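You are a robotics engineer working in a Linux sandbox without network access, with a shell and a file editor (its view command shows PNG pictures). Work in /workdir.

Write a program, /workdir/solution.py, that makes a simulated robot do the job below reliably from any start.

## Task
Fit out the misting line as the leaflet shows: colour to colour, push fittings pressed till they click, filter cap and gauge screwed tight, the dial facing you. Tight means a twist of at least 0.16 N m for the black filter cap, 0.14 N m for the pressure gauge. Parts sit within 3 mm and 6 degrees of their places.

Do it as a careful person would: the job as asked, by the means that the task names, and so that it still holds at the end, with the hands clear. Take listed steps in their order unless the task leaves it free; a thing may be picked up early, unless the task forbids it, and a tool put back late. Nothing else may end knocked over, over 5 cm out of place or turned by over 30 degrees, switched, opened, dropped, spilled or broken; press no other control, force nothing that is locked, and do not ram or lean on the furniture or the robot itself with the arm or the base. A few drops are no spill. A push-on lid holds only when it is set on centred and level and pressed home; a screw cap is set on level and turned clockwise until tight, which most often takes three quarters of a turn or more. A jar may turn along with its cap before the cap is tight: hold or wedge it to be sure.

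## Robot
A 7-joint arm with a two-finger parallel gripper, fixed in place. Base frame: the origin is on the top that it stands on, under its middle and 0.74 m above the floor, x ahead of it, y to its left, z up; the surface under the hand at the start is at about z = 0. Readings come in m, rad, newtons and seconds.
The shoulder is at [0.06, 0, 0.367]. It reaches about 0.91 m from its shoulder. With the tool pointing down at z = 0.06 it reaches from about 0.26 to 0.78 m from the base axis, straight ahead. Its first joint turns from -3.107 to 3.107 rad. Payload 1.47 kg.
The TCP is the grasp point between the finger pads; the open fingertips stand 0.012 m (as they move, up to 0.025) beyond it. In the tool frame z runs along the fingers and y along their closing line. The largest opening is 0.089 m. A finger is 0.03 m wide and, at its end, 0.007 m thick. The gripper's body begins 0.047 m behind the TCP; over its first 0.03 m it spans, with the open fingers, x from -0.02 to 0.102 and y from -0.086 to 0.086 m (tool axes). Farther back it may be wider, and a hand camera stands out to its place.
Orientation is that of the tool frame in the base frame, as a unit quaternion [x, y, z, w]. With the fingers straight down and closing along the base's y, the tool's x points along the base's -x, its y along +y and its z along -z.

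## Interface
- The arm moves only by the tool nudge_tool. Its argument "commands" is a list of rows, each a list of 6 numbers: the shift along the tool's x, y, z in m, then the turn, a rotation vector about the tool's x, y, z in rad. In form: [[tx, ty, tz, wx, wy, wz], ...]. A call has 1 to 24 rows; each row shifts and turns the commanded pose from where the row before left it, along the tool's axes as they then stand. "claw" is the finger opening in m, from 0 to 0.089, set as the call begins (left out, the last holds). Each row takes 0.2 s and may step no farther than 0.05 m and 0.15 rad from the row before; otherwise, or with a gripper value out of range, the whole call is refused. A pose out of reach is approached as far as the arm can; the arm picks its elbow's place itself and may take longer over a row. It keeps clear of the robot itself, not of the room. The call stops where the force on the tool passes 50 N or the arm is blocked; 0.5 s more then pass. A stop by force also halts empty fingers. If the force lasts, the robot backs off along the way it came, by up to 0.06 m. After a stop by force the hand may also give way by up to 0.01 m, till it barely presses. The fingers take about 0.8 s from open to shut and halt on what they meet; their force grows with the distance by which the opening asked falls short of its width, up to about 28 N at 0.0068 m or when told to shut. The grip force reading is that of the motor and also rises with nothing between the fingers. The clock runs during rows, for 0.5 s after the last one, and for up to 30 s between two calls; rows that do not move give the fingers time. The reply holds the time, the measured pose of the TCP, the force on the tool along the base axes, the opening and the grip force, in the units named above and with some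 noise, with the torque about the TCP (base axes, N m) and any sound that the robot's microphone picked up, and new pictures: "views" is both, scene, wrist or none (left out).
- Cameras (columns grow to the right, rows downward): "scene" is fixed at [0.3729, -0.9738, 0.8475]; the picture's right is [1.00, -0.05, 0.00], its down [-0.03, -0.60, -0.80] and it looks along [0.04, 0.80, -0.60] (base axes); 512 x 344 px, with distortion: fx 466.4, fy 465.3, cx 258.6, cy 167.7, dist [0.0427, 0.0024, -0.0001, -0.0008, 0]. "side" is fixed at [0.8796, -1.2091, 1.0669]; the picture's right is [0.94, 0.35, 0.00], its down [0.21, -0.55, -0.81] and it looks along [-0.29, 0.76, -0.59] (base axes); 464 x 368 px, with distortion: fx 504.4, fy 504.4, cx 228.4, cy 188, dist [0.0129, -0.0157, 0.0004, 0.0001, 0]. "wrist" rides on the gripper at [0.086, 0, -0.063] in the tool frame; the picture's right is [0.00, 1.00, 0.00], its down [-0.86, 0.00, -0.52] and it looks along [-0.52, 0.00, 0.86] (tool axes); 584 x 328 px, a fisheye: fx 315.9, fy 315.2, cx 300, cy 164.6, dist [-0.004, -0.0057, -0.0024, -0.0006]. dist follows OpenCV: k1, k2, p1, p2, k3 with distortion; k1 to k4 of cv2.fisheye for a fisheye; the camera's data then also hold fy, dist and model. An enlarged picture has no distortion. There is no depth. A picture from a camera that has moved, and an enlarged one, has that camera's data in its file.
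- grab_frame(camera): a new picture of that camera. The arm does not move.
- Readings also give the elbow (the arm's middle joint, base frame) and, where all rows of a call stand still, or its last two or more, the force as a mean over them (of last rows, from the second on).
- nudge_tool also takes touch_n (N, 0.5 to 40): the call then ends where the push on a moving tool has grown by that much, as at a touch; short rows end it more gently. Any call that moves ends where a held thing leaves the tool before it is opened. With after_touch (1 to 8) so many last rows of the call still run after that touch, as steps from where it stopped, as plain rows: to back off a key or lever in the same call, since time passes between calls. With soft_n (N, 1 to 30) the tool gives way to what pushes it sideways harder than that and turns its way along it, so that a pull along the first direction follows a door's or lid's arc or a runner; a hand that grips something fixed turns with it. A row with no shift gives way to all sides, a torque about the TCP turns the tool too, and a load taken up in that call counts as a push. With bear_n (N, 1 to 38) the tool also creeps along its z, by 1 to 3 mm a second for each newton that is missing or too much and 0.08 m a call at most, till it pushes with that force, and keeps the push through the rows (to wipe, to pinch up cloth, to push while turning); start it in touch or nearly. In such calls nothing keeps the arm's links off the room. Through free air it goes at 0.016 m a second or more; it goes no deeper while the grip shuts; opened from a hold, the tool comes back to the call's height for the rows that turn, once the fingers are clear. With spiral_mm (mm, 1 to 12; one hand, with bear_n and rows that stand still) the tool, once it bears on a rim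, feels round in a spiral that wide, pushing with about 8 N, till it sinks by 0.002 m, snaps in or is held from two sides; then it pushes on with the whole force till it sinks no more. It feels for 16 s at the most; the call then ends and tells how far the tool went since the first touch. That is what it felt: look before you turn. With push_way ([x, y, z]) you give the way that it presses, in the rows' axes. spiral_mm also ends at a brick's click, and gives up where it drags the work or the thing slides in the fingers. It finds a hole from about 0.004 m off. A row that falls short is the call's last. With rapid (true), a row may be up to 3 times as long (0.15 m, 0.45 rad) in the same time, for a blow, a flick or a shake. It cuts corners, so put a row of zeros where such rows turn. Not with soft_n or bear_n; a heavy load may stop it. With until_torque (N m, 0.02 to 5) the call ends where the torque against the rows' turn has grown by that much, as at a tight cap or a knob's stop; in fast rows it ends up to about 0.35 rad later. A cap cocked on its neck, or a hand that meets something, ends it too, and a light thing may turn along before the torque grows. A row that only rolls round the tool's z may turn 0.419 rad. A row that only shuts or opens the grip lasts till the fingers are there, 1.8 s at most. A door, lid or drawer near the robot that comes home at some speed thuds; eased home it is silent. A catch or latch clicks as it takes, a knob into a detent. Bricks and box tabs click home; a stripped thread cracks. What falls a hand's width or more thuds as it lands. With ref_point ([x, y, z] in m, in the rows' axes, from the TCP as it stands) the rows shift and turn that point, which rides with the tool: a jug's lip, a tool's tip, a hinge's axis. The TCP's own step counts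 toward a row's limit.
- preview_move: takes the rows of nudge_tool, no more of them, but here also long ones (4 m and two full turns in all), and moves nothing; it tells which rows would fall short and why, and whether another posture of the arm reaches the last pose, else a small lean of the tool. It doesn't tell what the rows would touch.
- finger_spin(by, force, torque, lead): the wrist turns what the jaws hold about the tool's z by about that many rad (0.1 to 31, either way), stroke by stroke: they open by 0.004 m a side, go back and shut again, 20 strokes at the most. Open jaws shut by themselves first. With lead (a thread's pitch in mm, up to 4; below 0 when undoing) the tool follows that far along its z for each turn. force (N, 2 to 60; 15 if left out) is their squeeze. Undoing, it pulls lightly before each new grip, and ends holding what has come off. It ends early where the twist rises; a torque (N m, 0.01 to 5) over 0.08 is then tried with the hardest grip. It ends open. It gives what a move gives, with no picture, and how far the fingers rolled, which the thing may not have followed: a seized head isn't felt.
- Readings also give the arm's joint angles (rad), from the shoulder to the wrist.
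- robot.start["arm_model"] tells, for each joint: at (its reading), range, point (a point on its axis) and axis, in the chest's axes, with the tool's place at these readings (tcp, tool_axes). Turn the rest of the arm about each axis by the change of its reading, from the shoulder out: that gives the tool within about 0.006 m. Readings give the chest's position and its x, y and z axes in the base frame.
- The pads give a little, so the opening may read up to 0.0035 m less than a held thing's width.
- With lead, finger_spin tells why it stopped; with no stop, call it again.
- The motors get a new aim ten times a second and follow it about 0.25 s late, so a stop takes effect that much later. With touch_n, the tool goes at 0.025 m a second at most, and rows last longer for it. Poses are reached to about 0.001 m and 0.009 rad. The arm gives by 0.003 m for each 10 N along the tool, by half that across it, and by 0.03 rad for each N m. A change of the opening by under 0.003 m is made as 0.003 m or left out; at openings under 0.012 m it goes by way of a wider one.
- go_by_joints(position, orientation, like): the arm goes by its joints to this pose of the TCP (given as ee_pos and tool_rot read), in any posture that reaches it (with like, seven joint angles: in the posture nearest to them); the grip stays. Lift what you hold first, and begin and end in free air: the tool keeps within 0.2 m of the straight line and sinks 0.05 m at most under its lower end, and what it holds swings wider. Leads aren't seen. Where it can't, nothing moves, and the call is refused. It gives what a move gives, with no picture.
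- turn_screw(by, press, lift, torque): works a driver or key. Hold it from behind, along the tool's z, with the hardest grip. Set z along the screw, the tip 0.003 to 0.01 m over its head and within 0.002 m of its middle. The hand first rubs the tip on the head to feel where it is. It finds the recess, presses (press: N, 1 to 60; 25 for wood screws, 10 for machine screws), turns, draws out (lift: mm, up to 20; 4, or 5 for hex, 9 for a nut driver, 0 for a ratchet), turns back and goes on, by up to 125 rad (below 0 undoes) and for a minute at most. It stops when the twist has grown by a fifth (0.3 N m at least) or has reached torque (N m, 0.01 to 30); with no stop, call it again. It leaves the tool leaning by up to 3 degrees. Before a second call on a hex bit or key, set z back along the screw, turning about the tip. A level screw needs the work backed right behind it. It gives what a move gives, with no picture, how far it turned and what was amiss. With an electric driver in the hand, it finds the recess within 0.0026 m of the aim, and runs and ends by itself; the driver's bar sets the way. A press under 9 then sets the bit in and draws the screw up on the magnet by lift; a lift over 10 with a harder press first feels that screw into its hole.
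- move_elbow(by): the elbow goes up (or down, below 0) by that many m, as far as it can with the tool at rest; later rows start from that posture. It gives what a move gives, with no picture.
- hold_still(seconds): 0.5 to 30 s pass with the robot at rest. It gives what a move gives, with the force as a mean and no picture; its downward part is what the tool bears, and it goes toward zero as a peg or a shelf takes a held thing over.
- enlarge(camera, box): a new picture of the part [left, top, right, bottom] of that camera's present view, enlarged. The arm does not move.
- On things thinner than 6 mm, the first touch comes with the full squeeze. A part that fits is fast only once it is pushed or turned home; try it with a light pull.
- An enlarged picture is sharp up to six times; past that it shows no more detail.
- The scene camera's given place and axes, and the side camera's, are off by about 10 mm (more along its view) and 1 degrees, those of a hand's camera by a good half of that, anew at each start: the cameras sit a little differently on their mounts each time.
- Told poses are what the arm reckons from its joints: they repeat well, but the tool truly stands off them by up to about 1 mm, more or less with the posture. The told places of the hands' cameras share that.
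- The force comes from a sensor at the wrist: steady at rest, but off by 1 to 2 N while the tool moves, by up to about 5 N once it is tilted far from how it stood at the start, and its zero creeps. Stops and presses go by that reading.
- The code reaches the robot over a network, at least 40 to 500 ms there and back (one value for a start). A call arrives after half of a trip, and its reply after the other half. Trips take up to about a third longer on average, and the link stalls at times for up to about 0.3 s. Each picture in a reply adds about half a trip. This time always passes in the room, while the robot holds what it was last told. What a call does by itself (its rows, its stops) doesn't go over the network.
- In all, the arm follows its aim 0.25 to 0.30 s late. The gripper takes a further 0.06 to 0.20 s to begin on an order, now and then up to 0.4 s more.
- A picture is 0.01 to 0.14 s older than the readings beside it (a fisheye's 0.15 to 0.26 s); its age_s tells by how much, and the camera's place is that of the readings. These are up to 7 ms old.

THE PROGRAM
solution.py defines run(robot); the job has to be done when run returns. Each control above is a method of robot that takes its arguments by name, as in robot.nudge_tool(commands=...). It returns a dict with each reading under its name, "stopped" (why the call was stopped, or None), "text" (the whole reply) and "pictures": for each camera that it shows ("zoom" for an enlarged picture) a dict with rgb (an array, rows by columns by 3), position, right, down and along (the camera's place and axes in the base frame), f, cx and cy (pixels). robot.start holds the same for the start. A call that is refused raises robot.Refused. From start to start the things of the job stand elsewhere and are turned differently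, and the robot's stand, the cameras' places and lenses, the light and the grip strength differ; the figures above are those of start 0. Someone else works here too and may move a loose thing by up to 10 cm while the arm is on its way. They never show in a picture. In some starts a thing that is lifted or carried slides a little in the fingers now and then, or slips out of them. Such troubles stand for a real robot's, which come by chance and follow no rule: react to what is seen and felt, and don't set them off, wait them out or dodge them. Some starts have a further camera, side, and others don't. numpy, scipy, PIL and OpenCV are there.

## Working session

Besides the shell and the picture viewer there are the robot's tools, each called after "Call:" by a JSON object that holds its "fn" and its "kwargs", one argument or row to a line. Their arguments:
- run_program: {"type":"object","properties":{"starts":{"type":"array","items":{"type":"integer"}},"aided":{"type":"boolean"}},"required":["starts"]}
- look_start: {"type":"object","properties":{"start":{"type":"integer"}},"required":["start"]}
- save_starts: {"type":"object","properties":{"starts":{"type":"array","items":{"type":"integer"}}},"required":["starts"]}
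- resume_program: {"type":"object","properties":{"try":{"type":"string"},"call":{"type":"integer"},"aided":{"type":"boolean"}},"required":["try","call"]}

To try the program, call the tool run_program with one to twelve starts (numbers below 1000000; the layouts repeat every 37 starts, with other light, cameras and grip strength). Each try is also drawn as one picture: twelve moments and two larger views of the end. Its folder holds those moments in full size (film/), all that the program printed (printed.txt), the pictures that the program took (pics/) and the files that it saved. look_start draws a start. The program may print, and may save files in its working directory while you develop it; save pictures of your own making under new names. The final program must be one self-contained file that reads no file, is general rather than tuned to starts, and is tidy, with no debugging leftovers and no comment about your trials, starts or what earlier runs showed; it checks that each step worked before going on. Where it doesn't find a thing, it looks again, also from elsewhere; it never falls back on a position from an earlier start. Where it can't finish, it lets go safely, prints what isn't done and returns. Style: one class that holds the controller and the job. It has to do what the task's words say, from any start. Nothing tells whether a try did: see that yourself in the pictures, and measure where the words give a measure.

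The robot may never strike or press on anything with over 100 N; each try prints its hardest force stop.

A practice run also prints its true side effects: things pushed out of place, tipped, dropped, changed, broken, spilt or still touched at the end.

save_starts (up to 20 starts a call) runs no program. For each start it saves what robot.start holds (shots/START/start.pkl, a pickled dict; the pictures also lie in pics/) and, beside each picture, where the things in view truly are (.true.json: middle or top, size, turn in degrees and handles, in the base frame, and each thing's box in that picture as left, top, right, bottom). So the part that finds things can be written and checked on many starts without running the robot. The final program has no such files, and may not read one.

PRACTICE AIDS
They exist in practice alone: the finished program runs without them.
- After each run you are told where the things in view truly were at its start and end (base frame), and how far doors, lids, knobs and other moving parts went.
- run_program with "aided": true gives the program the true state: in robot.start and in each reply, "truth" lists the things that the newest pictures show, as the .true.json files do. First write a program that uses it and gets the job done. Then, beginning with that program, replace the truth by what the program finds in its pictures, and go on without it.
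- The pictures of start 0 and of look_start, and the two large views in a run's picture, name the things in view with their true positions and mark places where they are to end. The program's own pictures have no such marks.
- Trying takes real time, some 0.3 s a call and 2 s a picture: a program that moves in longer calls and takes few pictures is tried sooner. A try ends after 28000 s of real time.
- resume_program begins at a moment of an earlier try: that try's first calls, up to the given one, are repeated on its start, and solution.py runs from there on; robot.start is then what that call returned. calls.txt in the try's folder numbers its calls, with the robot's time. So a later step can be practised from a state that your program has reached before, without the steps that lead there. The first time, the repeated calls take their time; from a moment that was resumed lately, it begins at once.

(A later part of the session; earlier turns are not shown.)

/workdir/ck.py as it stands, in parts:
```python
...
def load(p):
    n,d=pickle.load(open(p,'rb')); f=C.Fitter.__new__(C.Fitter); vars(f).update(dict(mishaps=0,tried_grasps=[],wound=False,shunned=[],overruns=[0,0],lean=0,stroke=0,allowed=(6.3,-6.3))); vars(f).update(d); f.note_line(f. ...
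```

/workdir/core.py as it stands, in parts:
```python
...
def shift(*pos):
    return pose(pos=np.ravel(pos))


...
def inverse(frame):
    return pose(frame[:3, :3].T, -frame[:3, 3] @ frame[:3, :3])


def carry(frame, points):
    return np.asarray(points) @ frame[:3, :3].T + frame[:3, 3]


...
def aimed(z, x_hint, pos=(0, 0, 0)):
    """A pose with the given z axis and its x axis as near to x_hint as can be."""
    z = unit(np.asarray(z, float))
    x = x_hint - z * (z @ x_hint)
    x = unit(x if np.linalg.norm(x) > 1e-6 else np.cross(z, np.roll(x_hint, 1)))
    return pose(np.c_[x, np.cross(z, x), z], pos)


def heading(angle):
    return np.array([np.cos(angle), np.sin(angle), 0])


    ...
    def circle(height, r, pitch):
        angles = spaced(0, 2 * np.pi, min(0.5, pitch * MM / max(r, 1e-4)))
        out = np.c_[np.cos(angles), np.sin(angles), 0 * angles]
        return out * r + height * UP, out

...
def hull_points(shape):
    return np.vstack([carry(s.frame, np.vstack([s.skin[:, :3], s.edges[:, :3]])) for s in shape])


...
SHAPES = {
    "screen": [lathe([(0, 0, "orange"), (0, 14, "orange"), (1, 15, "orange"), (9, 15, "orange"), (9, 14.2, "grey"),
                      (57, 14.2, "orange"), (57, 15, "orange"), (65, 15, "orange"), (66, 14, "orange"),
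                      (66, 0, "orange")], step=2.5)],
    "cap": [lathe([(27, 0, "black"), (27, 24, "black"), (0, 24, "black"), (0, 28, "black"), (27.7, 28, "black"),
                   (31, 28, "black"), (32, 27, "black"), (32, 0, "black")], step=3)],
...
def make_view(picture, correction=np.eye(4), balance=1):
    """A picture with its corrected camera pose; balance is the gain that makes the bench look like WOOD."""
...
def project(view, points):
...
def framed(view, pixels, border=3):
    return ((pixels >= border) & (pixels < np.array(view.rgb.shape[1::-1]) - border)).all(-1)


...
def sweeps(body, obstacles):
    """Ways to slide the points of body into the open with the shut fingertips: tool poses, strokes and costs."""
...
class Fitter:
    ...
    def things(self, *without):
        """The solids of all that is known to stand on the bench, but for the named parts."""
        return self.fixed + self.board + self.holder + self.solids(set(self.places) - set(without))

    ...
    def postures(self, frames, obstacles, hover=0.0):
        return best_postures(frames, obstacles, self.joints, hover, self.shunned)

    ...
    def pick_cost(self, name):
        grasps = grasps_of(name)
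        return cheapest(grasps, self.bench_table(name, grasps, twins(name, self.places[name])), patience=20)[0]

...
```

View /workdir/runs/048_start1141/film.png

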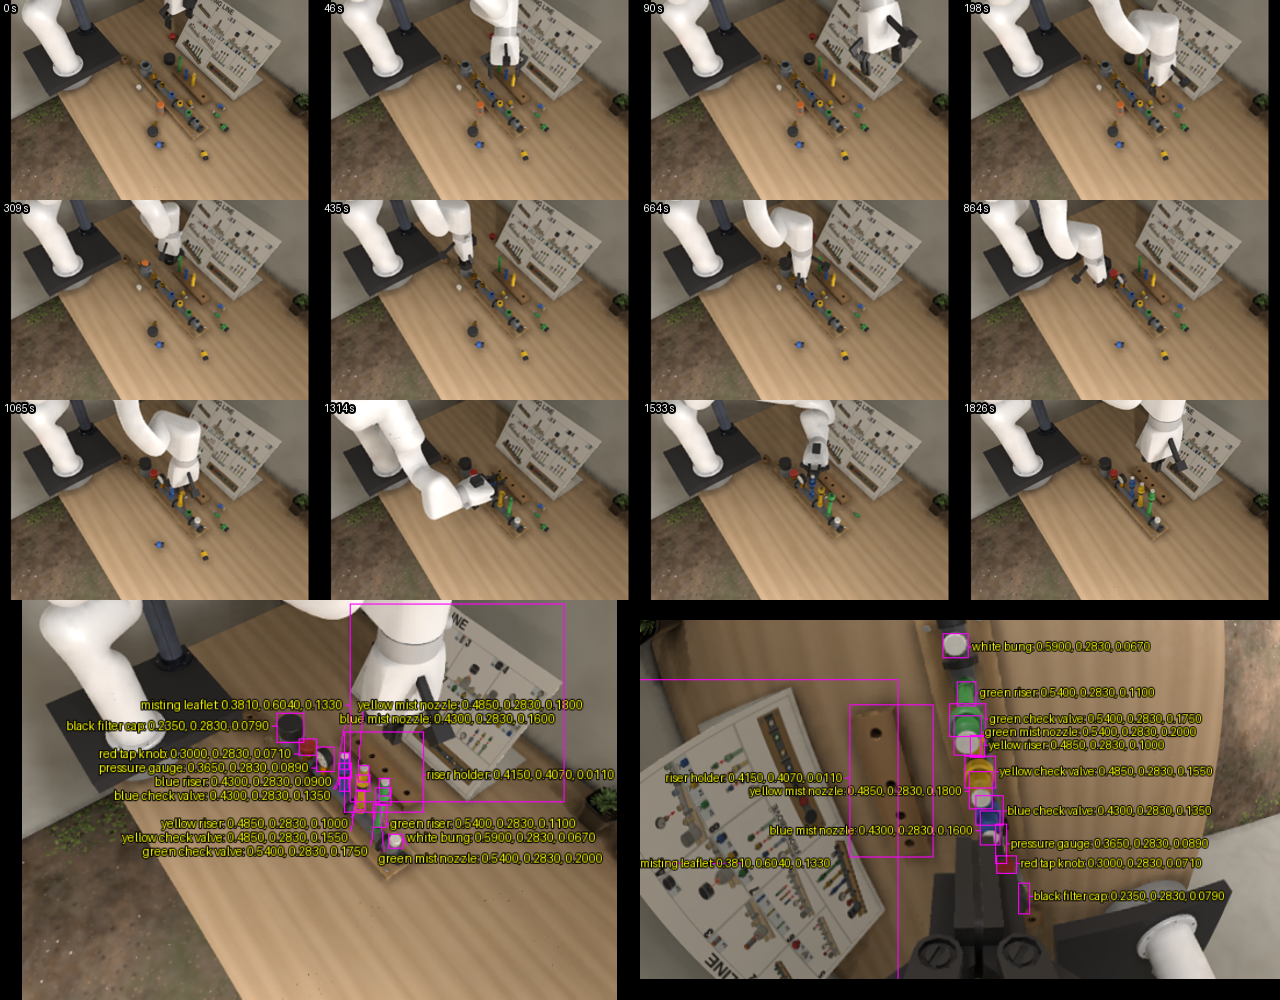

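Call:
{"fn": "run_program", "kwargs": {
  "starts": [1112,1115,1118,1121,1124,1127,1130,1133,1136,1139,1142,1145]
}}

```text
start 1112: the program ran to its end; ended at 1843 s after 1148 calls; force stops 0; side effects: none; picture: runs/049_start1112/film.png
truly, at the start (base frame, m): filter screen middle [0.288, 0.173, 0.033], turned 47.0 degrees; black filter cap middle [0.139, -0.161, 0.016], turned 76.0 degrees; pressure gauge middle [0.143, -0.5, 0.01], turned -137.0 degrees; red tap knob middle [0.422, 0.06, 0.013], turned -6.0 degrees; white bung middle [0.325, 0.064, 0.013], turned -180.0 degrees; blue riser middle [0.342, -0.15, 0.046], turned -94.0 degrees; yellow riser middle [0.339, -0.2, 0.056], turned -94.0 degrees; green riser middle [0.346, -0.1, 0.066], turned -94.0 degrees; blue check valve middle [0.111, -0.44, 0.013], turned -16.0 degrees; yellow check valve middle [0.434, -0.524, 0.013], turned 16.0 degrees; green check valve middle [0.431, -0.257, 0.013], turned -41.0 degrees; blue mist nozzle middle [0.282, -0.44, 0.009], turned -147.0 degrees; yellow mist nozzle middle [0.337, -0.348, 0.009], turned 108.0 degrees; green mist nozzle middle [0.214, -0.428, 0.009], turned 154.0 degrees; riser holder middle [0.339, -0.19, 0.011], turned -94.0 degrees
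truly, at the end (base frame, m): filter screen middle [0.234, 0.015, 0.055], turned -88.0 degrees; black filter cap middle [0.233, 0.015, 0.079], turned 137.0 degrees; pressure gauge middle [0.233, -0.115, 0.089], turned -91.0 degrees; red tap knob middle [0.233, -0.05, 0.071], turned 24.0 degrees; white bung middle [0.233, -0.34, 0.068], turned 120.0 degrees; blue riser middle [0.233, -0.18, 0.09], turned 146.0 degrees; yellow riser middle [0.233, -0.235, 0.1], turned -109.0 degrees; green riser middle [0.233, -0.29, 0.11], turned -138.0 degrees; blue check valve middle [0.233, -0.18, 0.135], turned 0.0 degrees; yellow check valve middle [0.233, -0.235, 0.155], turned -1.0 degrees; green check valve middle [0.233, -0.29, 0.175], turned -60.0 degrees; blue mist nozzle middle [0.233, -0.18, 0.16], turned 45.0 degrees; yellow mist nozzle middle [0.233, -0.235, 0.18], turned 180.0 degrees; green mist nozzle middle [0.233, -0.29, 0.2], turned -60.0 degrees; riser holder middle [0.339, -0.19, 0.011], turned -94.0 degrees
The misting line is fitted out.

start 1115: the program ran to its end; ended at 1729 s after 1223 calls; force stops 2, the hardest at 50 N; side effects: none; picture: runs/049_start1115/film.png
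truly, at the start (base frame, m): filter screen middle [0.438, 0.163, 0.033], turned 164.0 degrees; black filter cap middle [0.392, 0.006, 0.016], turned 17.0 degrees; pressure gauge middle [0.454, -0.197, 0.01], turned -141.0 degrees; red tap knob middle [0.333, 0.177, 0.013], turned -125.0 degrees; white bung middle [0.136, -0.177, 0.013], turned -72.0 degrees; blue riser middle [0.334, -0.205, 0.046], turned -83.0 degrees; yellow riser middle [0.34, -0.255, 0.056], turned -83.0 degrees; green riser middle [0.329, -0.155, 0.066], turned -83.0 degrees; blue check valve middle [0.336, -0.579, 0.013], turned -5.0 degrees; yellow check valve middle [0.352, -0.083, 0.013], turned 77.0 degrees; green check valve middle [0.087, -0.446, 0.013], turned -124.0 degrees; blue mist nozzle middle [0.211, -0.431, 0.009], turned -138.0 degrees; yellow mist nozzle middle [0.304, -0.518, 0.009], turned -170.0 degrees; green mist nozzle middle [0.179, -0.608, 0.009], turned -15.0 degrees; misting leaflet middle [0.582, -0.15, 0.133], turned -90.0 degrees; riser holder middle [0.339, -0.245, 0.011], turned -84.0 degrees
truly, at the end (base frame, m): filter screen middle [0.234, 0.015, 0.055], turned 29.0 degrees; black filter cap middle [0.233, 0.015, 0.079], turned -160.0 degrees; pressure gauge middle [0.233, -0.115, 0.089], turned -90.0 degrees; red tap knob middle [0.233, -0.05, 0.071], turned -5.0 degrees; white bung middle [0.233, -0.34, 0.068], turned 109.0 degrees; blue riser middle [0.233, -0.18, 0.09], turned -83.0 degrees; yellow riser middle [0.233, -0.235, 0.1], turned -98.0 degrees; green riser middle [0.233, -0.29, 0.11], turned -115.0 degrees; blue check valve middle [0.233, -0.18, 0.135], turned -1.0 degrees; yellow check valve middle [0.233, -0.235, 0.155], turned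 0.0 degrees; green check valve middle [0.233, -0.29, 0.175], turned -60.0 degrees; blue mist nozzle middle [0.233, -0.18, 0.16], turned 44.0 degrees; yellow mist nozzle middle [0.233, -0.235, 0.18], turned -180.0 degrees; green mist nozzle middle [0.233, -0.29, 0.2], turned -105.0 degrees; riser holder middle [0.34, -0.245, 0.011], turned -84.0 degrees
cap: it can't be made out from here and needs a look from elsewhere
cap: it is not where it was
The misting line is fitted out.

start 1118: the program ran to its end; ended at 1904 s after 1181 calls; force stops 0; side effects: none; picture: runs/049_start1118/film.png
truly, at the start (base frame, m): filter screen middle [0.363, 0.132, 0.033], turned -165.0 degrees; black filter cap middle [0.334, 0.213, 0.016], turned 57.0 degrees; pressure gauge middle [0.315, 0.019, 0.021], turned 101.0 degrees; red tap knob middle [0.137, 0.299, 0.013], turned -147.0 degrees; white bung middle [0.352, 0.355, 0.013], turned -111.0 degrees; blue riser middle [0.47, 0.129, 0.046], turned -47.0 degrees; yellow riser middle [0.504, 0.093, 0.056], turned -47.0 degrees; green riser middle [0.436, 0.166, 0.066], turned -47.0 degrees; blue check valve middle [0.669, -0.018, 0.013], turned -8.0 degrees; yellow check valve middle [0.575, -0.181, 0.013], turned 25.0 degrees; green check valve middle [0.367, -0.14, 0.013], turned -41.0 degrees; blue mist nozzle middle [0.686, -0.105, 0.009], turned 120.0 degrees; yellow mist nozzle middle [0.426, -0.198, 0.009], turned 164.0 degrees; green mist nozzle middle [0.573, -0.047, 0.009], turned -120.0 degrees
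truly, at the end (base frame, m): filter screen middle [0.26, 0.14, 0.055], turned -147.0 degrees; black filter cap middle [0.26, 0.14, 0.079], turned 77.0 degrees; pressure gauge middle [0.352, 0.048, 0.089], turned -45.0 degrees; red tap knob middle [0.306, 0.094, 0.071], turned 115.0 degrees; white bung middle [0.511, -0.111, 0.068], turned 174.0 degrees; blue riser middle [0.398, 0.002, 0.09], turned -74.0 degrees; yellow riser middle [0.437, -0.037, 0.1], turned -63.0 degrees; green riser middle [0.476, -0.076, 0.11], turned -76.0 degrees; blue check valve middle [0.398, 0.002, 0.135], turned 45.0 degrees; yellow check valve middle [0.437, -0.037, 0.155], turned 47.0 degrees; green check valve middle [0.476, -0.076, 0.175], turned -128.0 degrees; blue mist nozzle middle [0.398, 0.002, 0.16], turned 99.0 degrees; yellow mist nozzle middle [0.437, -0.037, 0.18], turned -118.0 degrees; green mist nozzle middle [0.476, -0.076, 0.2], turned -105.0 degrees; riser holder middle [0.497, 0.1, 0.011], turned -47.0 degrees; misting leaflet middle [0.628, 0.258, 0.133], turned -47.0 degrees
gauge: it has slipped out of the fingers
The misting line is fitted out.

start 1121: the program ran to its end; ended at 2576 s after 1714 calls; force stops 0; side effects: none; picture: runs/049_start1121/film.png
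truly, at the start (base frame, m): filter screen middle [0.543, 0.082, 0.033], turned 152.0 degrees; black filter cap middle [0.287, 0.235, 0.016], turned 28.0 degrees; pressure gauge middle [0.551, -0.158, 0.021], turned -112.0 degrees; red tap knob middle [0.259, 0.332, 0.013], turned 3.0 degrees; white bung middle [0.122, 0.246, 0.013], turned -76.0 degrees; blue riser middle [0.419, 0.088, 0.046], turned -56.0 degrees; yellow riser middle [0.447, 0.047, 0.056], turned -56.0 degrees; green riser middle [0.391, 0.13, 0.066], turned -56.0 degrees; blue check valve middle [0.742, -0.238, 0.013], turned -144.0 degrees; yellow check valve middle [0.497, -0.302, 0.013], turned -120.0 degrees; green check valve middle [0.64, -0.113, 0.013], turned 169.0 degrees; blue mist nozzle middle [0.576, -0.024, 0.009], turned -138.0 degrees; yellow mist nozzle middle [0.628, -0.195, 0.009], turned -168.0 degrees; green mist nozzle middle [0.324, -0.133, 0.009], turned 125.0 degrees; riser holder middle [0.442, 0.055, 0.011], turned -56.0 degrees; misting leaflet middle [0.614, 0.2, 0.133], turned -46.0 degrees
truly, at the end (base frame, m): filter screen middle [0.261, 0.069, 0.055], turned -20.0 degrees; black filter cap middle [0.26, 0.069, 0.079], turned 58.0 degrees; pressure gauge middle [0.352, -0.023, 0.089], turned -45.0 degrees; red tap knob middle [0.306, 0.023, 0.071], turned -162.0 degrees; white bung middle [0.511, -0.182, 0.067], turned 61.0 degrees; blue riser middle [0.398, -0.069, 0.09], turned -86.0 degrees; yellow riser middle [0.437, -0.107, 0.1], turned -72.0 degrees; green riser middle [0.476, -0.146, 0.11], turned -101.0 degrees; blue check valve middle [0.398, -0.069, 0.135], turned -105.0 degrees; yellow check valve middle [0.437, -0.107, 0.155], turned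 -140.0 degrees; green check valve middle [0.476, -0.146, 0.175], turned 29.0 degrees; blue mist nozzle middle [0.398, -0.069, 0.16], turned 76.0 degrees; yellow mist nozzle middle [0.817, 0.094, 0.009], turned 134.0 degrees; green mist nozzle middle [0.324, -0.133, 0.009], turned 125.0 degrees
bung: it has slipped out of the fingers
yellow nozzle: it has slipped out of the fingers
yellow nozzle: it is not to be seen
yellow nozzle: it is not to be seen
yellow nozzle: it is not to be seen
yellow nozzle: it is not to be seen
yellow nozzle: it is not to be seen
yellow nozzle: it is not to be seen
yellow nozzle: it is not to be seen
yellow nozzle: it is not to be seen
yellow nozzle: it is not to be seen
yellow nozzle: it is not to be seen
yellow nozzle: it is not to be seen
Not fitted: yellow nozzle, green nozzle

start 1124: the program ran to its end; ended at 1760 s after 1179 calls; force stops 1, the hardest at 50 N; side effects: none; picture: runs/049_start1124/film.png
truly, at the start (base frame, m): filter screen middle [0.083, 0.306, 0.033], turned 164.0 degrees; black filter cap middle [0.306, 0.319, 0.016], turned -122.0 degrees; pressure gauge middle [0.415, -0.163, 0.01], turned 116.0 degrees; red tap knob middle [0.389, 0.092, 0.013], turned 89.0 degrees; white bung middle [0.32, 0.007, 0.013], turned -135.0 degrees; blue riser middle [0.418, 0.165, 0.046], turned -45.0 degrees; yellow riser middle [0.454, 0.13, 0.056], turned -45.0 degrees; green riser middle [0.383, 0.2, 0.066], turned -45.0 degrees; blue check valve middle [0.475, 0.21, 0.013], turned 16.0 degrees; yellow check valve middle [0.578, -0.319, 0.013], turned -171.0 degrees; green check valve middle [0.72, -0.063, 0.013], turned -49.0 degrees; blue mist nozzle middle [0.608, 0.098, 0.009],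 turned -19.0 degrees; yellow mist nozzle middle [0.593, 0.044, 0.009], turned 68.0 degrees; green mist nozzle middle [0.61, -0.075, 0.009], turned -140.0 degrees; riser holder middle [0.447, 0.137, 0.011], turned -45.0 degrees; misting leaflet middle [0.588, 0.305, 0.133], turned -45.0 degrees
truly, at the end (base frame, m): filter screen middle [0.225, 0.175, 0.055], turned 134.0 degrees; black filter cap middle [0.225, 0.175, 0.079], turned -76.0 degrees; pressure gauge middle [0.317, 0.083, 0.089], turned -45.0 degrees; red tap knob middle [0.271, 0.129, 0.071], turned 14.0 degrees; white bung middle [0.476, -0.076, 0.067], turned -135.0 degrees; blue riser middle [0.363, 0.037, 0.09], turned -59.0 degrees; yellow riser middle [0.402, -0.001, 0.1], turned -60.0 degrees; green riser middle [0.441, -0.04, 0.11], turned -89.0 degrees; blue check valve middle [0.363, 0.037, 0.135], turned 61.0 degrees; yellow check valve middle [0.402, -0.001, 0.155], turned 45.0 degrees; green check valve middle [0.441, -0.04, 0.175], turned 0.0 degrees; blue mist nozzle middle [0.363, 0.037, 0.16], turned 90.0 degrees; yellow mist nozzle middle [0.402, -0.002, 0.181], turned -135.0 degrees; green mist nozzle middle [0.441, -0.04, 0.2], turned -90.0 degrees; riser holder middle [0.447, 0.137, 0.011], turned -45.0 degrees
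cap: it is not where it was
The misting line is fitted out.

start 1127: the program ran to its end; ended at 2013 s after 1332 calls; force stops 1, the hardest at 50 N; side effects: none; picture: runs/049_start1127/film.png
truly, at the start (base frame, m): filter screen middle [0.427, 0.04, 0.033], turned 65.0 degrees; black filter cap middle [0.206, -0.052, 0.016], turned -92.0 degrees; pressure gauge middle [0.319, 0.254, 0.01], turned -161.0 degrees; red tap knob middle [0.226, 0.326, 0.013], turned -76.0 degrees; white bung middle [0.175, 0.049, 0.013], turned -150.0 degrees; blue riser middle [0.303, 0.186, 0.046], turned -42.0 degrees; yellow riser middle [0.34, 0.152, 0.056], turned -42.0 degrees; green riser middle [0.266, 0.22, 0.066], turned -42.0 degrees; blue check valve middle [0.501, -0.17, 0.013], turned 152.0 degrees; yellow check valve middle [0.628, -0.159, 0.013], turned 88.0 degrees; green check valve middle [0.492, 0.028, 0.013], turned 53.0 degrees; blue mist nozzle middle [0.362, 0.238, 0.009], turned 94.0 degrees; yellow mist nozzle middle [0.571, 0.054, 0.009], turned -23.0 degrees; green mist nozzle middle [0.414, -0.242, 0.009], turned -88.0 degrees
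truly, at the end (base frame, m): filter screen middle [0.19, 0.14, 0.055], turned -27.0 degrees; black filter cap middle [0.19, 0.14, 0.079], turned -47.0 degrees; pressure gauge middle [0.281, 0.048, 0.089], turned -46.0 degrees; red tap knob middle [0.235, 0.094, 0.071], turned 164.0 degrees; white bung middle [0.441, -0.111, 0.067], turned 31.0 degrees; blue riser middle [0.327, 0.002, 0.09], turned -87.0 degrees; yellow riser middle [0.366, -0.037, 0.1], turned -72.0 degrees; green riser middle [0.405, -0.076, 0.11], turned -102.0 degrees; blue check valve middle [0.327, 0.002, 0.135], turned 99.0 degrees; yellow check valve middle [0.366, -0.037, 0.155], turned 59.0 degrees; green check valve middle [0.405, -0.076, 0.175], turned 26.0 degrees; blue mist nozzle middle [0.327, 0.002, 0.16], turned 105.0 degrees; yellow mist nozzle middle [0.366, -0.037, 0.18], turned -124.0 degrees; green mist nozzle middle [0.405, -0.076, 0.2], turned 15.0 degrees; riser holder middle [0.333, 0.159, 0.011], turned -42.0 degrees
gauge: it has slipped out of the fingers
gauge: it doesn't go in
gauge: it has shifted in the fingers
gauge: it needs a new grip
knob: it is not where it was
The misting line is fitted out.

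start 1130: the program ran to its end; ended at 1984 s after 1184 calls; force stops 0; side effects: none; picture: runs/049_start1130/film.png
truly, at the start (base frame, m): filter screen middle [0.145, -0.261, 0.033], turned 50.0 degrees; black filter cap middle [0.411, 0.091, 0.016], turned -167.0 degrees; pressure gauge middle [0.341, -0.233, 0.014], turned -148.0 degrees; red tap knob middle [0.366, 0.199, 0.013], turned -113.0 degrees; white bung middle [0.383, -0.05, 0.013], turned -14.0 degrees; blue riser middle [0.452, -0.198, 0.046], turned -86.0 degrees; yellow riser middle [0.456, -0.248, 0.056], turned -86.0 degrees; green riser middle [0.449, -0.148, 0.066], turned -86.0 degrees; blue check valve middle [0.29, -0.648, 0.013], turned 28.0 degrees; yellow check valve middle [0.093, -0.417, 0.013], turned -93.0 degrees; green check valve middle [0.377, -0.59, 0.013], turned 34.0 degrees; blue mist nozzle middle [0.06, -0.317, 0.009], turned -125.0 degrees; yellow mist nozzle middle [0.441, -0.44, 0.009], turned -42.0 degrees; green mist nozzle middle [0.11, -0.494, 0.009], turned 16.0 degrees; misting leaflet middle [0.623, -0.169, 0.133], turned -91.0 degrees; riser holder middle [0.455, -0.238, 0.011], turned -86.0 degrees
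truly, at the end (base frame, m): filter screen middle [0.282, -0.035, 0.055], turned 105.0 degrees; black filter cap middle [0.283, -0.035, 0.079], turned -106.0 degrees; pressure gauge middle [0.283, -0.165, 0.089], turned -89.0 degrees; red tap knob middle [0.283, -0.1, 0.071], turned -114.0 degrees; white bung middle [0.283, -0.39, 0.068], turned -74.0 degrees; blue riser middle [0.283, -0.23, 0.09], turned -100.0 degrees; yellow riser middle [0.283, -0.285, 0.1], turned -100.0 degrees; green riser middle [0.283, -0.34, 0.11], turned -131.0 degrees; blue check valve middle [0.283, -0.23, 0.135], turned 30.0 degrees; yellow check valve middle [0.283, -0.285, 0.155], turned 0.0 degrees; green check valve middle [0.283, -0.34, 0.175], turned -60.0 degrees; blue mist nozzle middle [0.283, -0.23, 0.16], turned 167.0 degrees; yellow mist nozzle middle [0.283, -0.285, 0.18], turned 179.0 degrees; green mist nozzle middle [0.283, -0.34, 0.2], turned -150.0 degrees; riser holder middle [0.455, -0.238, 0.011], turned -86.0 degrees
blue nozzle: it is not where it was
The misting line is fitted out.

start 1133: the program ran to its end; ended at 1833 s after 1187 calls; force stops 0; side effects: none; picture: runs/049_start1133/film.png
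truly, at the start (base frame, m): filter screen middle [0.413, 0.262, 0.033], turned 162.0 degrees; black filter cap middle [0.519, 0.01, 0.016], turned 83.0 degrees; pressure gauge middle [0.294, 0.059, 0.022], turned -126.0 degrees; red tap knob middle [0.301, 0.349, 0.013], turned 63.0 degrees; white bung middle [0.173, 0.373, 0.013], turned 0.0 degrees; blue riser middle [0.338, 0.228, 0.046], turned -52.0 degrees; yellow riser middle [0.369, 0.188, 0.056], turned -52.0 degrees; green riser middle [0.307, 0.267, 0.066], turned -52.0 degrees; blue check valve middle [0.607, 0.037, 0.013], turned 80.0 degrees; yellow check valve middle [0.328, -0.07, 0.013], turned -128.0 degrees; green check valve middle [0.45, -0.225, 0.013], turned 105.0 degrees; blue mist nozzle middle [0.613, -0.116, 0.009], turned -60.0 degrees; yellow mist nozzle middle [0.616, -0.224, 0.009], turned 174.0 degrees; green mist nozzle middle [0.497, 0.101, 0.009], turned -142.0 degrees; misting leaflet middle [0.553, 0.341, 0.133], turned -45.0 degrees; riser holder middle [0.363, 0.196, 0.011], turned -52.0 degrees
truly, at the end (base frame, m): filter screen middle [0.19, 0.21, 0.055], turned -154.0 degrees; black filter cap middle [0.19, 0.211, 0.079], turned 176.0 degrees; pressure gauge middle [0.281, 0.119, 0.089], turned -45.0 degrees; red tap knob middle [0.235, 0.165, 0.071], turned 123.0 degrees; white bung middle [0.44, -0.04, 0.067], turned -91.0 degrees; blue riser middle [0.327, 0.073, 0.09], turned -84.0 degrees; yellow riser middle [0.366, 0.034, 0.1], turned -82.0 degrees; green riser middle [0.405, -0.005, 0.11], turned -95.0 degrees; blue check valve middle [0.327, 0.073, 0.135], turned 42.0 degrees; yellow check valve middle [0.366, 0.034, 0.155], turned -130.0 degrees;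 green check valve middle [0.405, -0.005, 0.175], turned -16.0 degrees; blue mist nozzle middle [0.327, 0.073, 0.16], turned 90.0 degrees; yellow mist nozzle middle [0.366, 0.034, 0.18], turned -120.0 degrees; green mist nozzle middle [0.405, -0.005, 0.2], turned 15.0 degrees; riser holder middle [0.363, 0.196, 0.011], turned -52.0 degrees
cap: it is not where it was
yellow valve: it has shifted in the fingers
The misting line is fitted out.

start 1136: the program ran to its end; ended at 1952 s after 1321 calls; force stops 0; side effects: none; picture: runs/049_start1136/film.png
truly, at the start (base frame, m): filter screen middle [0.063, 0.334, 0.033], turned -170.0 degrees; black filter cap middle [0.328, 0.201, 0.016], turned -91.0 degrees; pressure gauge middle [0.75, -0.068, 0.01], turned 54.0 degrees; red tap knob middle [0.321, -0.056, 0.013], turned -111.0 degrees; white bung middle [0.21, 0.253, 0.013], turned -144.0 degrees; blue riser middle [0.43, 0.105, 0.046], turned -43.0 degrees; yellow riser middle [0.467, 0.071, 0.056], turned -43.0 degrees; green riser middle [0.393, 0.139, 0.066], turned -43.0 degrees; blue check valve middle [0.591, -0.265, 0.013], turned -116.0 degrees; yellow check valve middle [0.594, -0.13, 0.013], turned 32.0 degrees; green check valve middle [0.311, -0.14, 0.013], turned 148.0 degrees; blue mist nozzle middle [0.72, -0.128, 0.009], turned 173.0 degrees; yellow mist nozzle middle [0.628, -0.227, 0.009], turned -54.0 degrees; green mist nozzle middle [0.391, -0.071, 0.009], turned 107.0 degrees; misting leaflet middle [0.524, 0.288, 0.133], turned -41.0 degrees; bung holder middle [0.14, 0.211, 0.01], turned -45.0 degrees
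truly, at the end (base frame, m): filter screen middle [0.26, 0.14, 0.055], turned 130.0 degrees; black filter cap middle [0.26, 0.14, 0.079], turned -91.0 degrees; pressure gauge middle [0.352, 0.048, 0.089], turned -45.0 degrees; red tap knob middle [0.306, 0.094, 0.071], turned -126.0 degrees; white bung middle [0.511, -0.111, 0.067], turned 126.0 degrees; blue riser middle [0.398, 0.002, 0.09], turned 8.0 degrees; yellow riser middle [0.437, -0.037, 0.1], turned -58.0 degrees; green riser middle [0.476, -0.076, 0.11], turned -74.0 degrees; blue check valve middle [0.398, 0.002, 0.135], turned 45.0 degrees; yellow check valve middle [0.437, -0.037, 0.155], turned -135.0 degrees; green check valve middle [0.476, -0.076, 0.175], turned -90.0 degrees; blue mist nozzle middle [0.398, 0.002, 0.16], turned 105.0 degrees; yellow mist nozzle middle [0.437, -0.037, 0.18], turned -135.0 degrees; green mist nozzle middle [0.476, -0.076, 0.2], turned -154.0 degrees; riser holder middle [0.46, 0.078, 0.011], turned -43.0 degrees
green nozzle: there is no room for the fingers
green nozzle: it had to be slid out into the open
blue riser: it doesn't go in
The misting line is fitted out.

start 1139: the program ran to its end; ended at 1725 s after 1169 calls; force stops 1, the hardest at 50 N; side effects: none; picture: runs/049_start1139/film.png
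truly, at the start (base frame, m): filter screen middle [0.085, 0.311, 0.033], turned -62.0 degrees; black filter cap middle [0.265, 0.283, 0.016], turned -87.0 degrees; pressure gauge middle [0.38, -0.095, 0.01], turned 31.0 degrees; red tap knob middle [0.137, 0.346, 0.013], turned 135.0 degrees; white bung middle [0.206, 0.336, 0.013], turned 46.0 degrees; blue riser middle [0.427, 0.17, 0.046], turned -37.0 degrees; yellow riser middle [0.467, 0.139, 0.056], turned -37.0 degrees; green riser middle [0.387, 0.2, 0.066], turned -37.0 degrees; blue check valve middle [0.643, -0.06, 0.013], turned -151.0 degrees; yellow check valve middle [0.326, -0.2, 0.013], turned 178.0 degrees; green check valve middle [0.636, 0.069, 0.013], turned -49.0 degrees; blue mist nozzle middle [0.546, -0.088, 0.009], turned -59.0 degrees; yellow mist nozzle middle [0.226, -0.147, 0.009], turned 119.0 degrees; green mist nozzle middle [0.586, -0.016, 0.009], turned -128.0 degrees; riser holder middle [0.459, 0.145, 0.011], turned -37.0 degrees
truly, at the end (base frame, m): filter screen middle [0.224, 0.175, 0.055], turned -92.0 degrees; black filter cap middle [0.225, 0.175, 0.079], turned -86.0 degrees; pressure gauge middle [0.317, 0.083, 0.089], turned -45.0 degrees; red tap knob middle [0.271, 0.129, 0.071], turned 136.0 degrees; white bung middle [0.476, -0.076, 0.067], turned -44.0 degrees; blue riser middle [0.363, 0.037, 0.09], turned -68.0 degrees; yellow riser middle [0.402, -0.001, 0.1], turned -53.0 degrees; green riser middle [0.441, -0.04, 0.11], turned -68.0 degrees; blue check valve middle [0.363, 0.037, 0.135], turned -131.0 degrees; yellow check valve middle [0.402, -0.001, 0.155], turned 45.0 degrees; green check valve middle [0.441, -0.04, 0.175], turned 44.0 degrees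; blue mist nozzle middle [0.363, 0.037, 0.16], turned 90.0 degrees; yellow mist nozzle middle [0.402, -0.001, 0.18], turned -125.0 degrees; green mist nozzle middle [0.441, -0.04, 0.2], turned -90.0 degrees; riser holder middle [0.459, 0.146, 0.011], turned -37.0 degrees
blue valve: it has slipped out of the fingers
The misting line is fitted out.

start 1142: the program ran to its end; ended at 1867 s after 1135 calls; force stops 1, the hardest at 50 N; side effects: none; picture: runs/049_start1142/film.png
truly, at the start (base frame, m): filter screen middle [0.477, -0.245, 0.033], turned 35.0 degrees; black filter cap middle [0.357, 0.1, 0.016], turned -158.0 degrees; pressure gauge middle [0.451, -0.373, 0.01], turned -137.0 degrees; red tap knob middle [0.186, -0.148, 0.013], turned -160.0 degrees; white bung middle [0.173, 0.12, 0.013], turned -26.0 degrees; blue riser middle [0.411, -0.174, 0.046], turned -92.0 degrees; yellow riser middle [0.409, -0.224, 0.056], turned -92.0 degrees; green riser middle [0.413, -0.124, 0.066], turned -92.0 degrees; blue check valve middle [0.183, -0.335, 0.013], turned -84.0 degrees; yellow check valve middle [0.294, -0.505, 0.013], turned 12.0 degrees; green check valve middle [0.121, -0.252, 0.013], turned 146.0 degrees; blue mist nozzle middle [0.372, -0.406, 0.009], turned 36.0 degrees; yellow mist nozzle middle [0.417, -0.531, 0.009], turned 79.0 degrees; green mist nozzle middle [0.368, -0.514, 0.009], turned -28.0 degrees; riser holder middle [0.409, -0.214, 0.011], turned -92.0 degrees
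truly, at the end (base frame, m): filter screen middle [0.283, -0.035, 0.055], turned 49.0 degrees; black filter cap middle [0.283, -0.035, 0.079], turned 98.0 degrees; pressure gauge middle [0.283, -0.165, 0.089], turned -91.0 degrees; red tap knob middle [0.283, -0.1, 0.071], turned -179.0 degrees; white bung middle [0.283, -0.39, 0.068], turned 86.0 degrees; blue riser middle [0.283, -0.23, 0.09], turned -107.0 degrees; yellow riser middle [0.283, -0.285, 0.1], turned -107.0 degrees; green riser middle [0.283, -0.34, 0.11], turned -133.0 degrees; blue check valve middle [0.283, -0.23, 0.135], turned -1.0 degrees; yellow check valve middle [0.283, -0.285, 0.155], turned -90.0 degrees; green check valve middle [0.283, -0.34, 0.175], turned 169.0 degrees; blue mist nozzle middle [0.283, -0.23, 0.16], turned 35.0 degrees; yellow mist nozzle middle [0.283, -0.285, 0.18], turned -171.0 degrees; green mist nozzle middle [0.283, -0.34, 0.2], turned -120.0 degrees; riser holder middle [0.409, -0.214, 0.011], turned -92.0 degrees
The misting line is fitted out.

start 1145: the program ran to its end; ended at 1656 s after 1164 calls; force stops 0; side effects: none; picture: runs/049_start1145/film.png
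truly, at the start (base frame, m): filter screen middle [0.422, -0.037, 0.033], turned 158.0 degrees; black filter cap middle [0.298, 0.099, 0.016], turned 99.0 degrees; pressure gauge middle [0.304, -0.37, 0.014], turned -112.0 degrees; red tap knob middle [0.421, -0.156, 0.013], turned -14.0 degrees; white bung middle [0.13, -0.145, 0.013], turned -171.0 degrees; blue riser middle [0.344, -0.17, 0.046], turned -88.0 degrees; yellow riser middle [0.345, -0.22, 0.056], turned -88.0 degrees; green riser middle [0.342, -0.12, 0.066], turned -88.0 degrees; blue check valve middle [0.088, -0.305, 0.013], turned 103.0 degrees; yellow check valve middle [0.435, -0.377, 0.013], turned -5.0 degrees; green check valve middle [0.415, -0.264, 0.013], turned -167.0 degrees; blue mist nozzle middle [0.337, -0.603, 0.009], turned -82.0 degrees; yellow mist nozzle middle [0.078, -0.434, 0.009], turned -43.0 degrees; green mist nozzle middle [0.378, -0.421, 0.009], turned -22.0 degrees; misting leaflet middle [0.582, -0.2, 0.133], turned -90.0 degrees; riser holder middle [0.345, -0.21, 0.011], turned -88.0 degrees
truly, at the end (base frame, m): filter screen middle [0.234, -0.035, 0.055], turned 23.0 degrees; black filter cap middle [0.233, -0.035, 0.079], turned 74.0 degrees; pressure gauge middle [0.233, -0.165, 0.089], turned -90.0 degrees; red tap knob middle [0.233, -0.1, 0.071], turned -168.0 degrees; white bung middle [0.233, -0.39, 0.067], turned 100.0 degrees; blue riser middle [0.233, -0.23, 0.09], turned -102.0 degrees; yellow riser middle [0.233, -0.285, 0.1], turned -118.0 degrees; green riser middle [0.233, -0.34, 0.11], turned -133.0 degrees; blue check valve middle [0.233, -0.23, 0.135], turned 61.0 degrees; yellow check valve middle [0.233, -0.285, 0.155], turned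 0.0 degrees; green check valve middle [0.233, -0.34, 0.175], turned -15.0 degrees; blue mist nozzle middle [0.233, -0.23, 0.16], turned 45.0 degrees; yellow mist nozzle middle [0.233, -0.285, 0.18], turned -180.0 degrees; green mist nozzle middle [0.233, -0.34, 0.2], turned -136.0 degrees; riser holder middle [0.345, -0.21, 0.011], turned -88.0 degrees
bung: it can't be made out from here and needs a look from elsewhere
The misting line is fitted out.
```

```bash
cd /workdir && ls runs/049_start1121/pics | wc -l && ls runs/049_start1121/pics | tail -4 && cat ck.py && cat > t50.py <<'E'
import sys,glob,json,numpy as np,cv2,core as C
from ck import load
f=load('runs/044_start751/ck_yellow_valve.pkl')
P=np.array([0.817,0.094,0.009])
print('line',C.carry(C.inverse(f.line),P).round(3),'leaflet',C.carry(C.inverse(f.leaflet),P).round(3))
tiles=[]
for p in sorted(glob.glob('runs/049_start1121/pics/*wrist.json'),key=lambda p:int(p.split('/')[-1].split('_')[0]))[-12:]:
    d=json.load(open(p)); im=cv2.imread(p[:-5]+'.png'); d['rgb']=im
    if 'f' not in d: print(d.keys()); break
    v=C.make_view(d); px=C.project(v,P)
    if C.framed(v,px):
        cv2.circle(im,tuple(px.astype(int)),14,(255,0,255),1); tiles.append(im); print(p,px.round())
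if tiles: cv2.imwrite('v/m.png',np.hstack(tiles[:2]))
for yaw in (134,-46,44,-136):
    f.places['yellow nozzle']=C.aimed(C.heading(np.radians(yaw)),C.UP,P)@C.shift(0,0,-0.0155)
    th=f.things('yellow nozzle')+C.STAND
    fr,w,c=C.sweeps(C.carry(f.places['yellow nozzle'],C.hull_points(C.SHAPES['yellow nozzle'])[::5]),th)
    print(yaw,f.pick_cost('yellow nozzle'),len(fr),np.isfinite(f.postures(fr,th,C.HOVER)[1]).sum() if len(fr) else 0)
E
python3 t50.py
```

```text
564
959_zoom.json
959_zoom.png
961_zoom.json
961_zoom.png
import pickle,numpy as np, core as C
np.set_printoptions(precision=3,suppress=True,linewidth=160)
def load(p):
    n,d=pickle.load(open(p,'rb')); f=C.Fitter.__new__(C.Fitter); vars(f).update(dict(mishaps=0,tried_grasps=[],wound=False,shunned=[],overruns=[0,0],lean=0,stroke=0,allowed=(6.3,-6.3))); vars(f).update(d); f.note_line(f.line); return f
line [0.181 0.41  0.009] leaflet [0.213 0.153 0.009]
runs/049_start1121/pics/1734_wrist.json [ 27. 117.]
134 inf 0 0
-46 inf 0 0
44 inf 0 0
-136 inf 0 0
```

```bash
cd /workdir && cmp solution.py core.py && cmp solution.py final_048.py && echo same && python -m py_compile solution.py && wc -l solution.py && grep -nE "^class |^def |open\(|pickle|truth|np\.load|imread|imwrite" solution.py | head -80; ls -t | head -20
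```

```text
same
2117 solution.py
23:def unit(v):
27:def pose(rot=np.eye(3), pos=(0, 0, 0)):
33:def shift(*pos):
37:def turn(rotvec):
41:def screw(step):
46:def inverse(frame):
50:def carry(frame, points):
54:def carry_each(frames, points):
58:def level_pose(x, y, angle):
62:def about(point, rotvec):
67:def twist(frame):
72:def differ(first, second, length, angle):
78:def aimed(z, x_hint, pos=(0, 0, 0)):
86:def heading(angle):
90:def bearing(v):
94:def angle_between(a, b):
98:def wrap(angle):
102:def ramp(value, low, high):
106:def spaced(low, high, step):
117:def lathe(profile, frame=np.eye(4), step=2.0):
151:def block(low, high, paint="any", frame=np.eye(4), step=10.0):
167:def placed(shape, frame):
172:def bounded(solid):
179:def distance(shape, points, reach=0.1):
210:def in_sight(points, eye, screens):
222:def outline(shape, eye, screens=()):
245:def surface(shape, eye, screens=(), most=400):
256:def hull_points(shape):
267:def riser(c, length):
274:def valve(c):
280:def nozzle(c):
286:def port(paint, top):
321:def rod(x0, x1, radius, paint):
339:def part(x, seat, rest, rim, base, paint, bands, lead=0, snaps=True):
364:def middle_of(name):
368:def length_of(name):
372:def centre_of(name, frame):
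376:def top_of(name, frame):
380:def lowest(name, frame):
384:def rest_slopes(name):
398:def rest_poses(name):
412:def in_holder(name, frame):
419:def settled(name, frame, steps):
439:def told_frame(picture):
444:def make_view(picture, correction=np.eye(4), balance=1):
453:def project(view, points):
463:def on_level(view, pixels, height):
475:def framed(view, pixels, border=3):
479:def pixels_per_metre(view, point):
483:def sample(image, pixels):
488:def blurred(view, sigma):
495:def white_balance(images):
505:def paint_maps(view):
536:def edge_normals(view, points, tangents):
542:def match_edges(view, points, tangents, reach):
562:def misses(view, points, matches):
568:def robust_solve(residuals, weights, spread, offset, scale):
581:def refine(shape, frame, sights, spread, axes=None, reaches=(2.2, 1.6, 1.2, 0.9, 0.6, 0.4, 0.3)):
610:def edge_maps(view, sigma):
621:def probes_of(solids, view, screens):
648:def probe_scores(view, maps, probes, slides=np.zeros((1, 2))):
657:def slide_search(shape, frame, view, screens, radius):
672:def best_fit(shape, guesses, view, screens, radius, spread, axes=None, amend=lambda frame: frame):
701:def dial_marks(view, frame):
710:def covered(view, solids):
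721:def spots(view, paint, size, ignored):
732:def agreement(views, frames, points, paints, weights):
745:def find_line(views):
764:def find_leaflet(views, line):
780:def camera_correction(sightings, line):
817:def knuckle_swing(opening):
821:def finger_tip(opening):
827:def hand_shape(opening_mm):
845:def hand_points(opening_mm):
851:def hand_gaps(frames, opening, obstacles, reach=0.015):
857:def link_frames(joints):
871:def tool_frames(joints):
878:def jacobians(rots, points):
883:def arm_balls(rots, points):
888:def solve_joints(frames, joints, rounds=30, relax=1.0):
__pycache__
t50.py
runs
src_048
final_048.py
solution.py
core.py
tq.py
src_045
final_045.py
t35a.txt
t35b.txt
t35.py
t34.py
cl.py
v
sl.py
src_042
final_042.py
src
```

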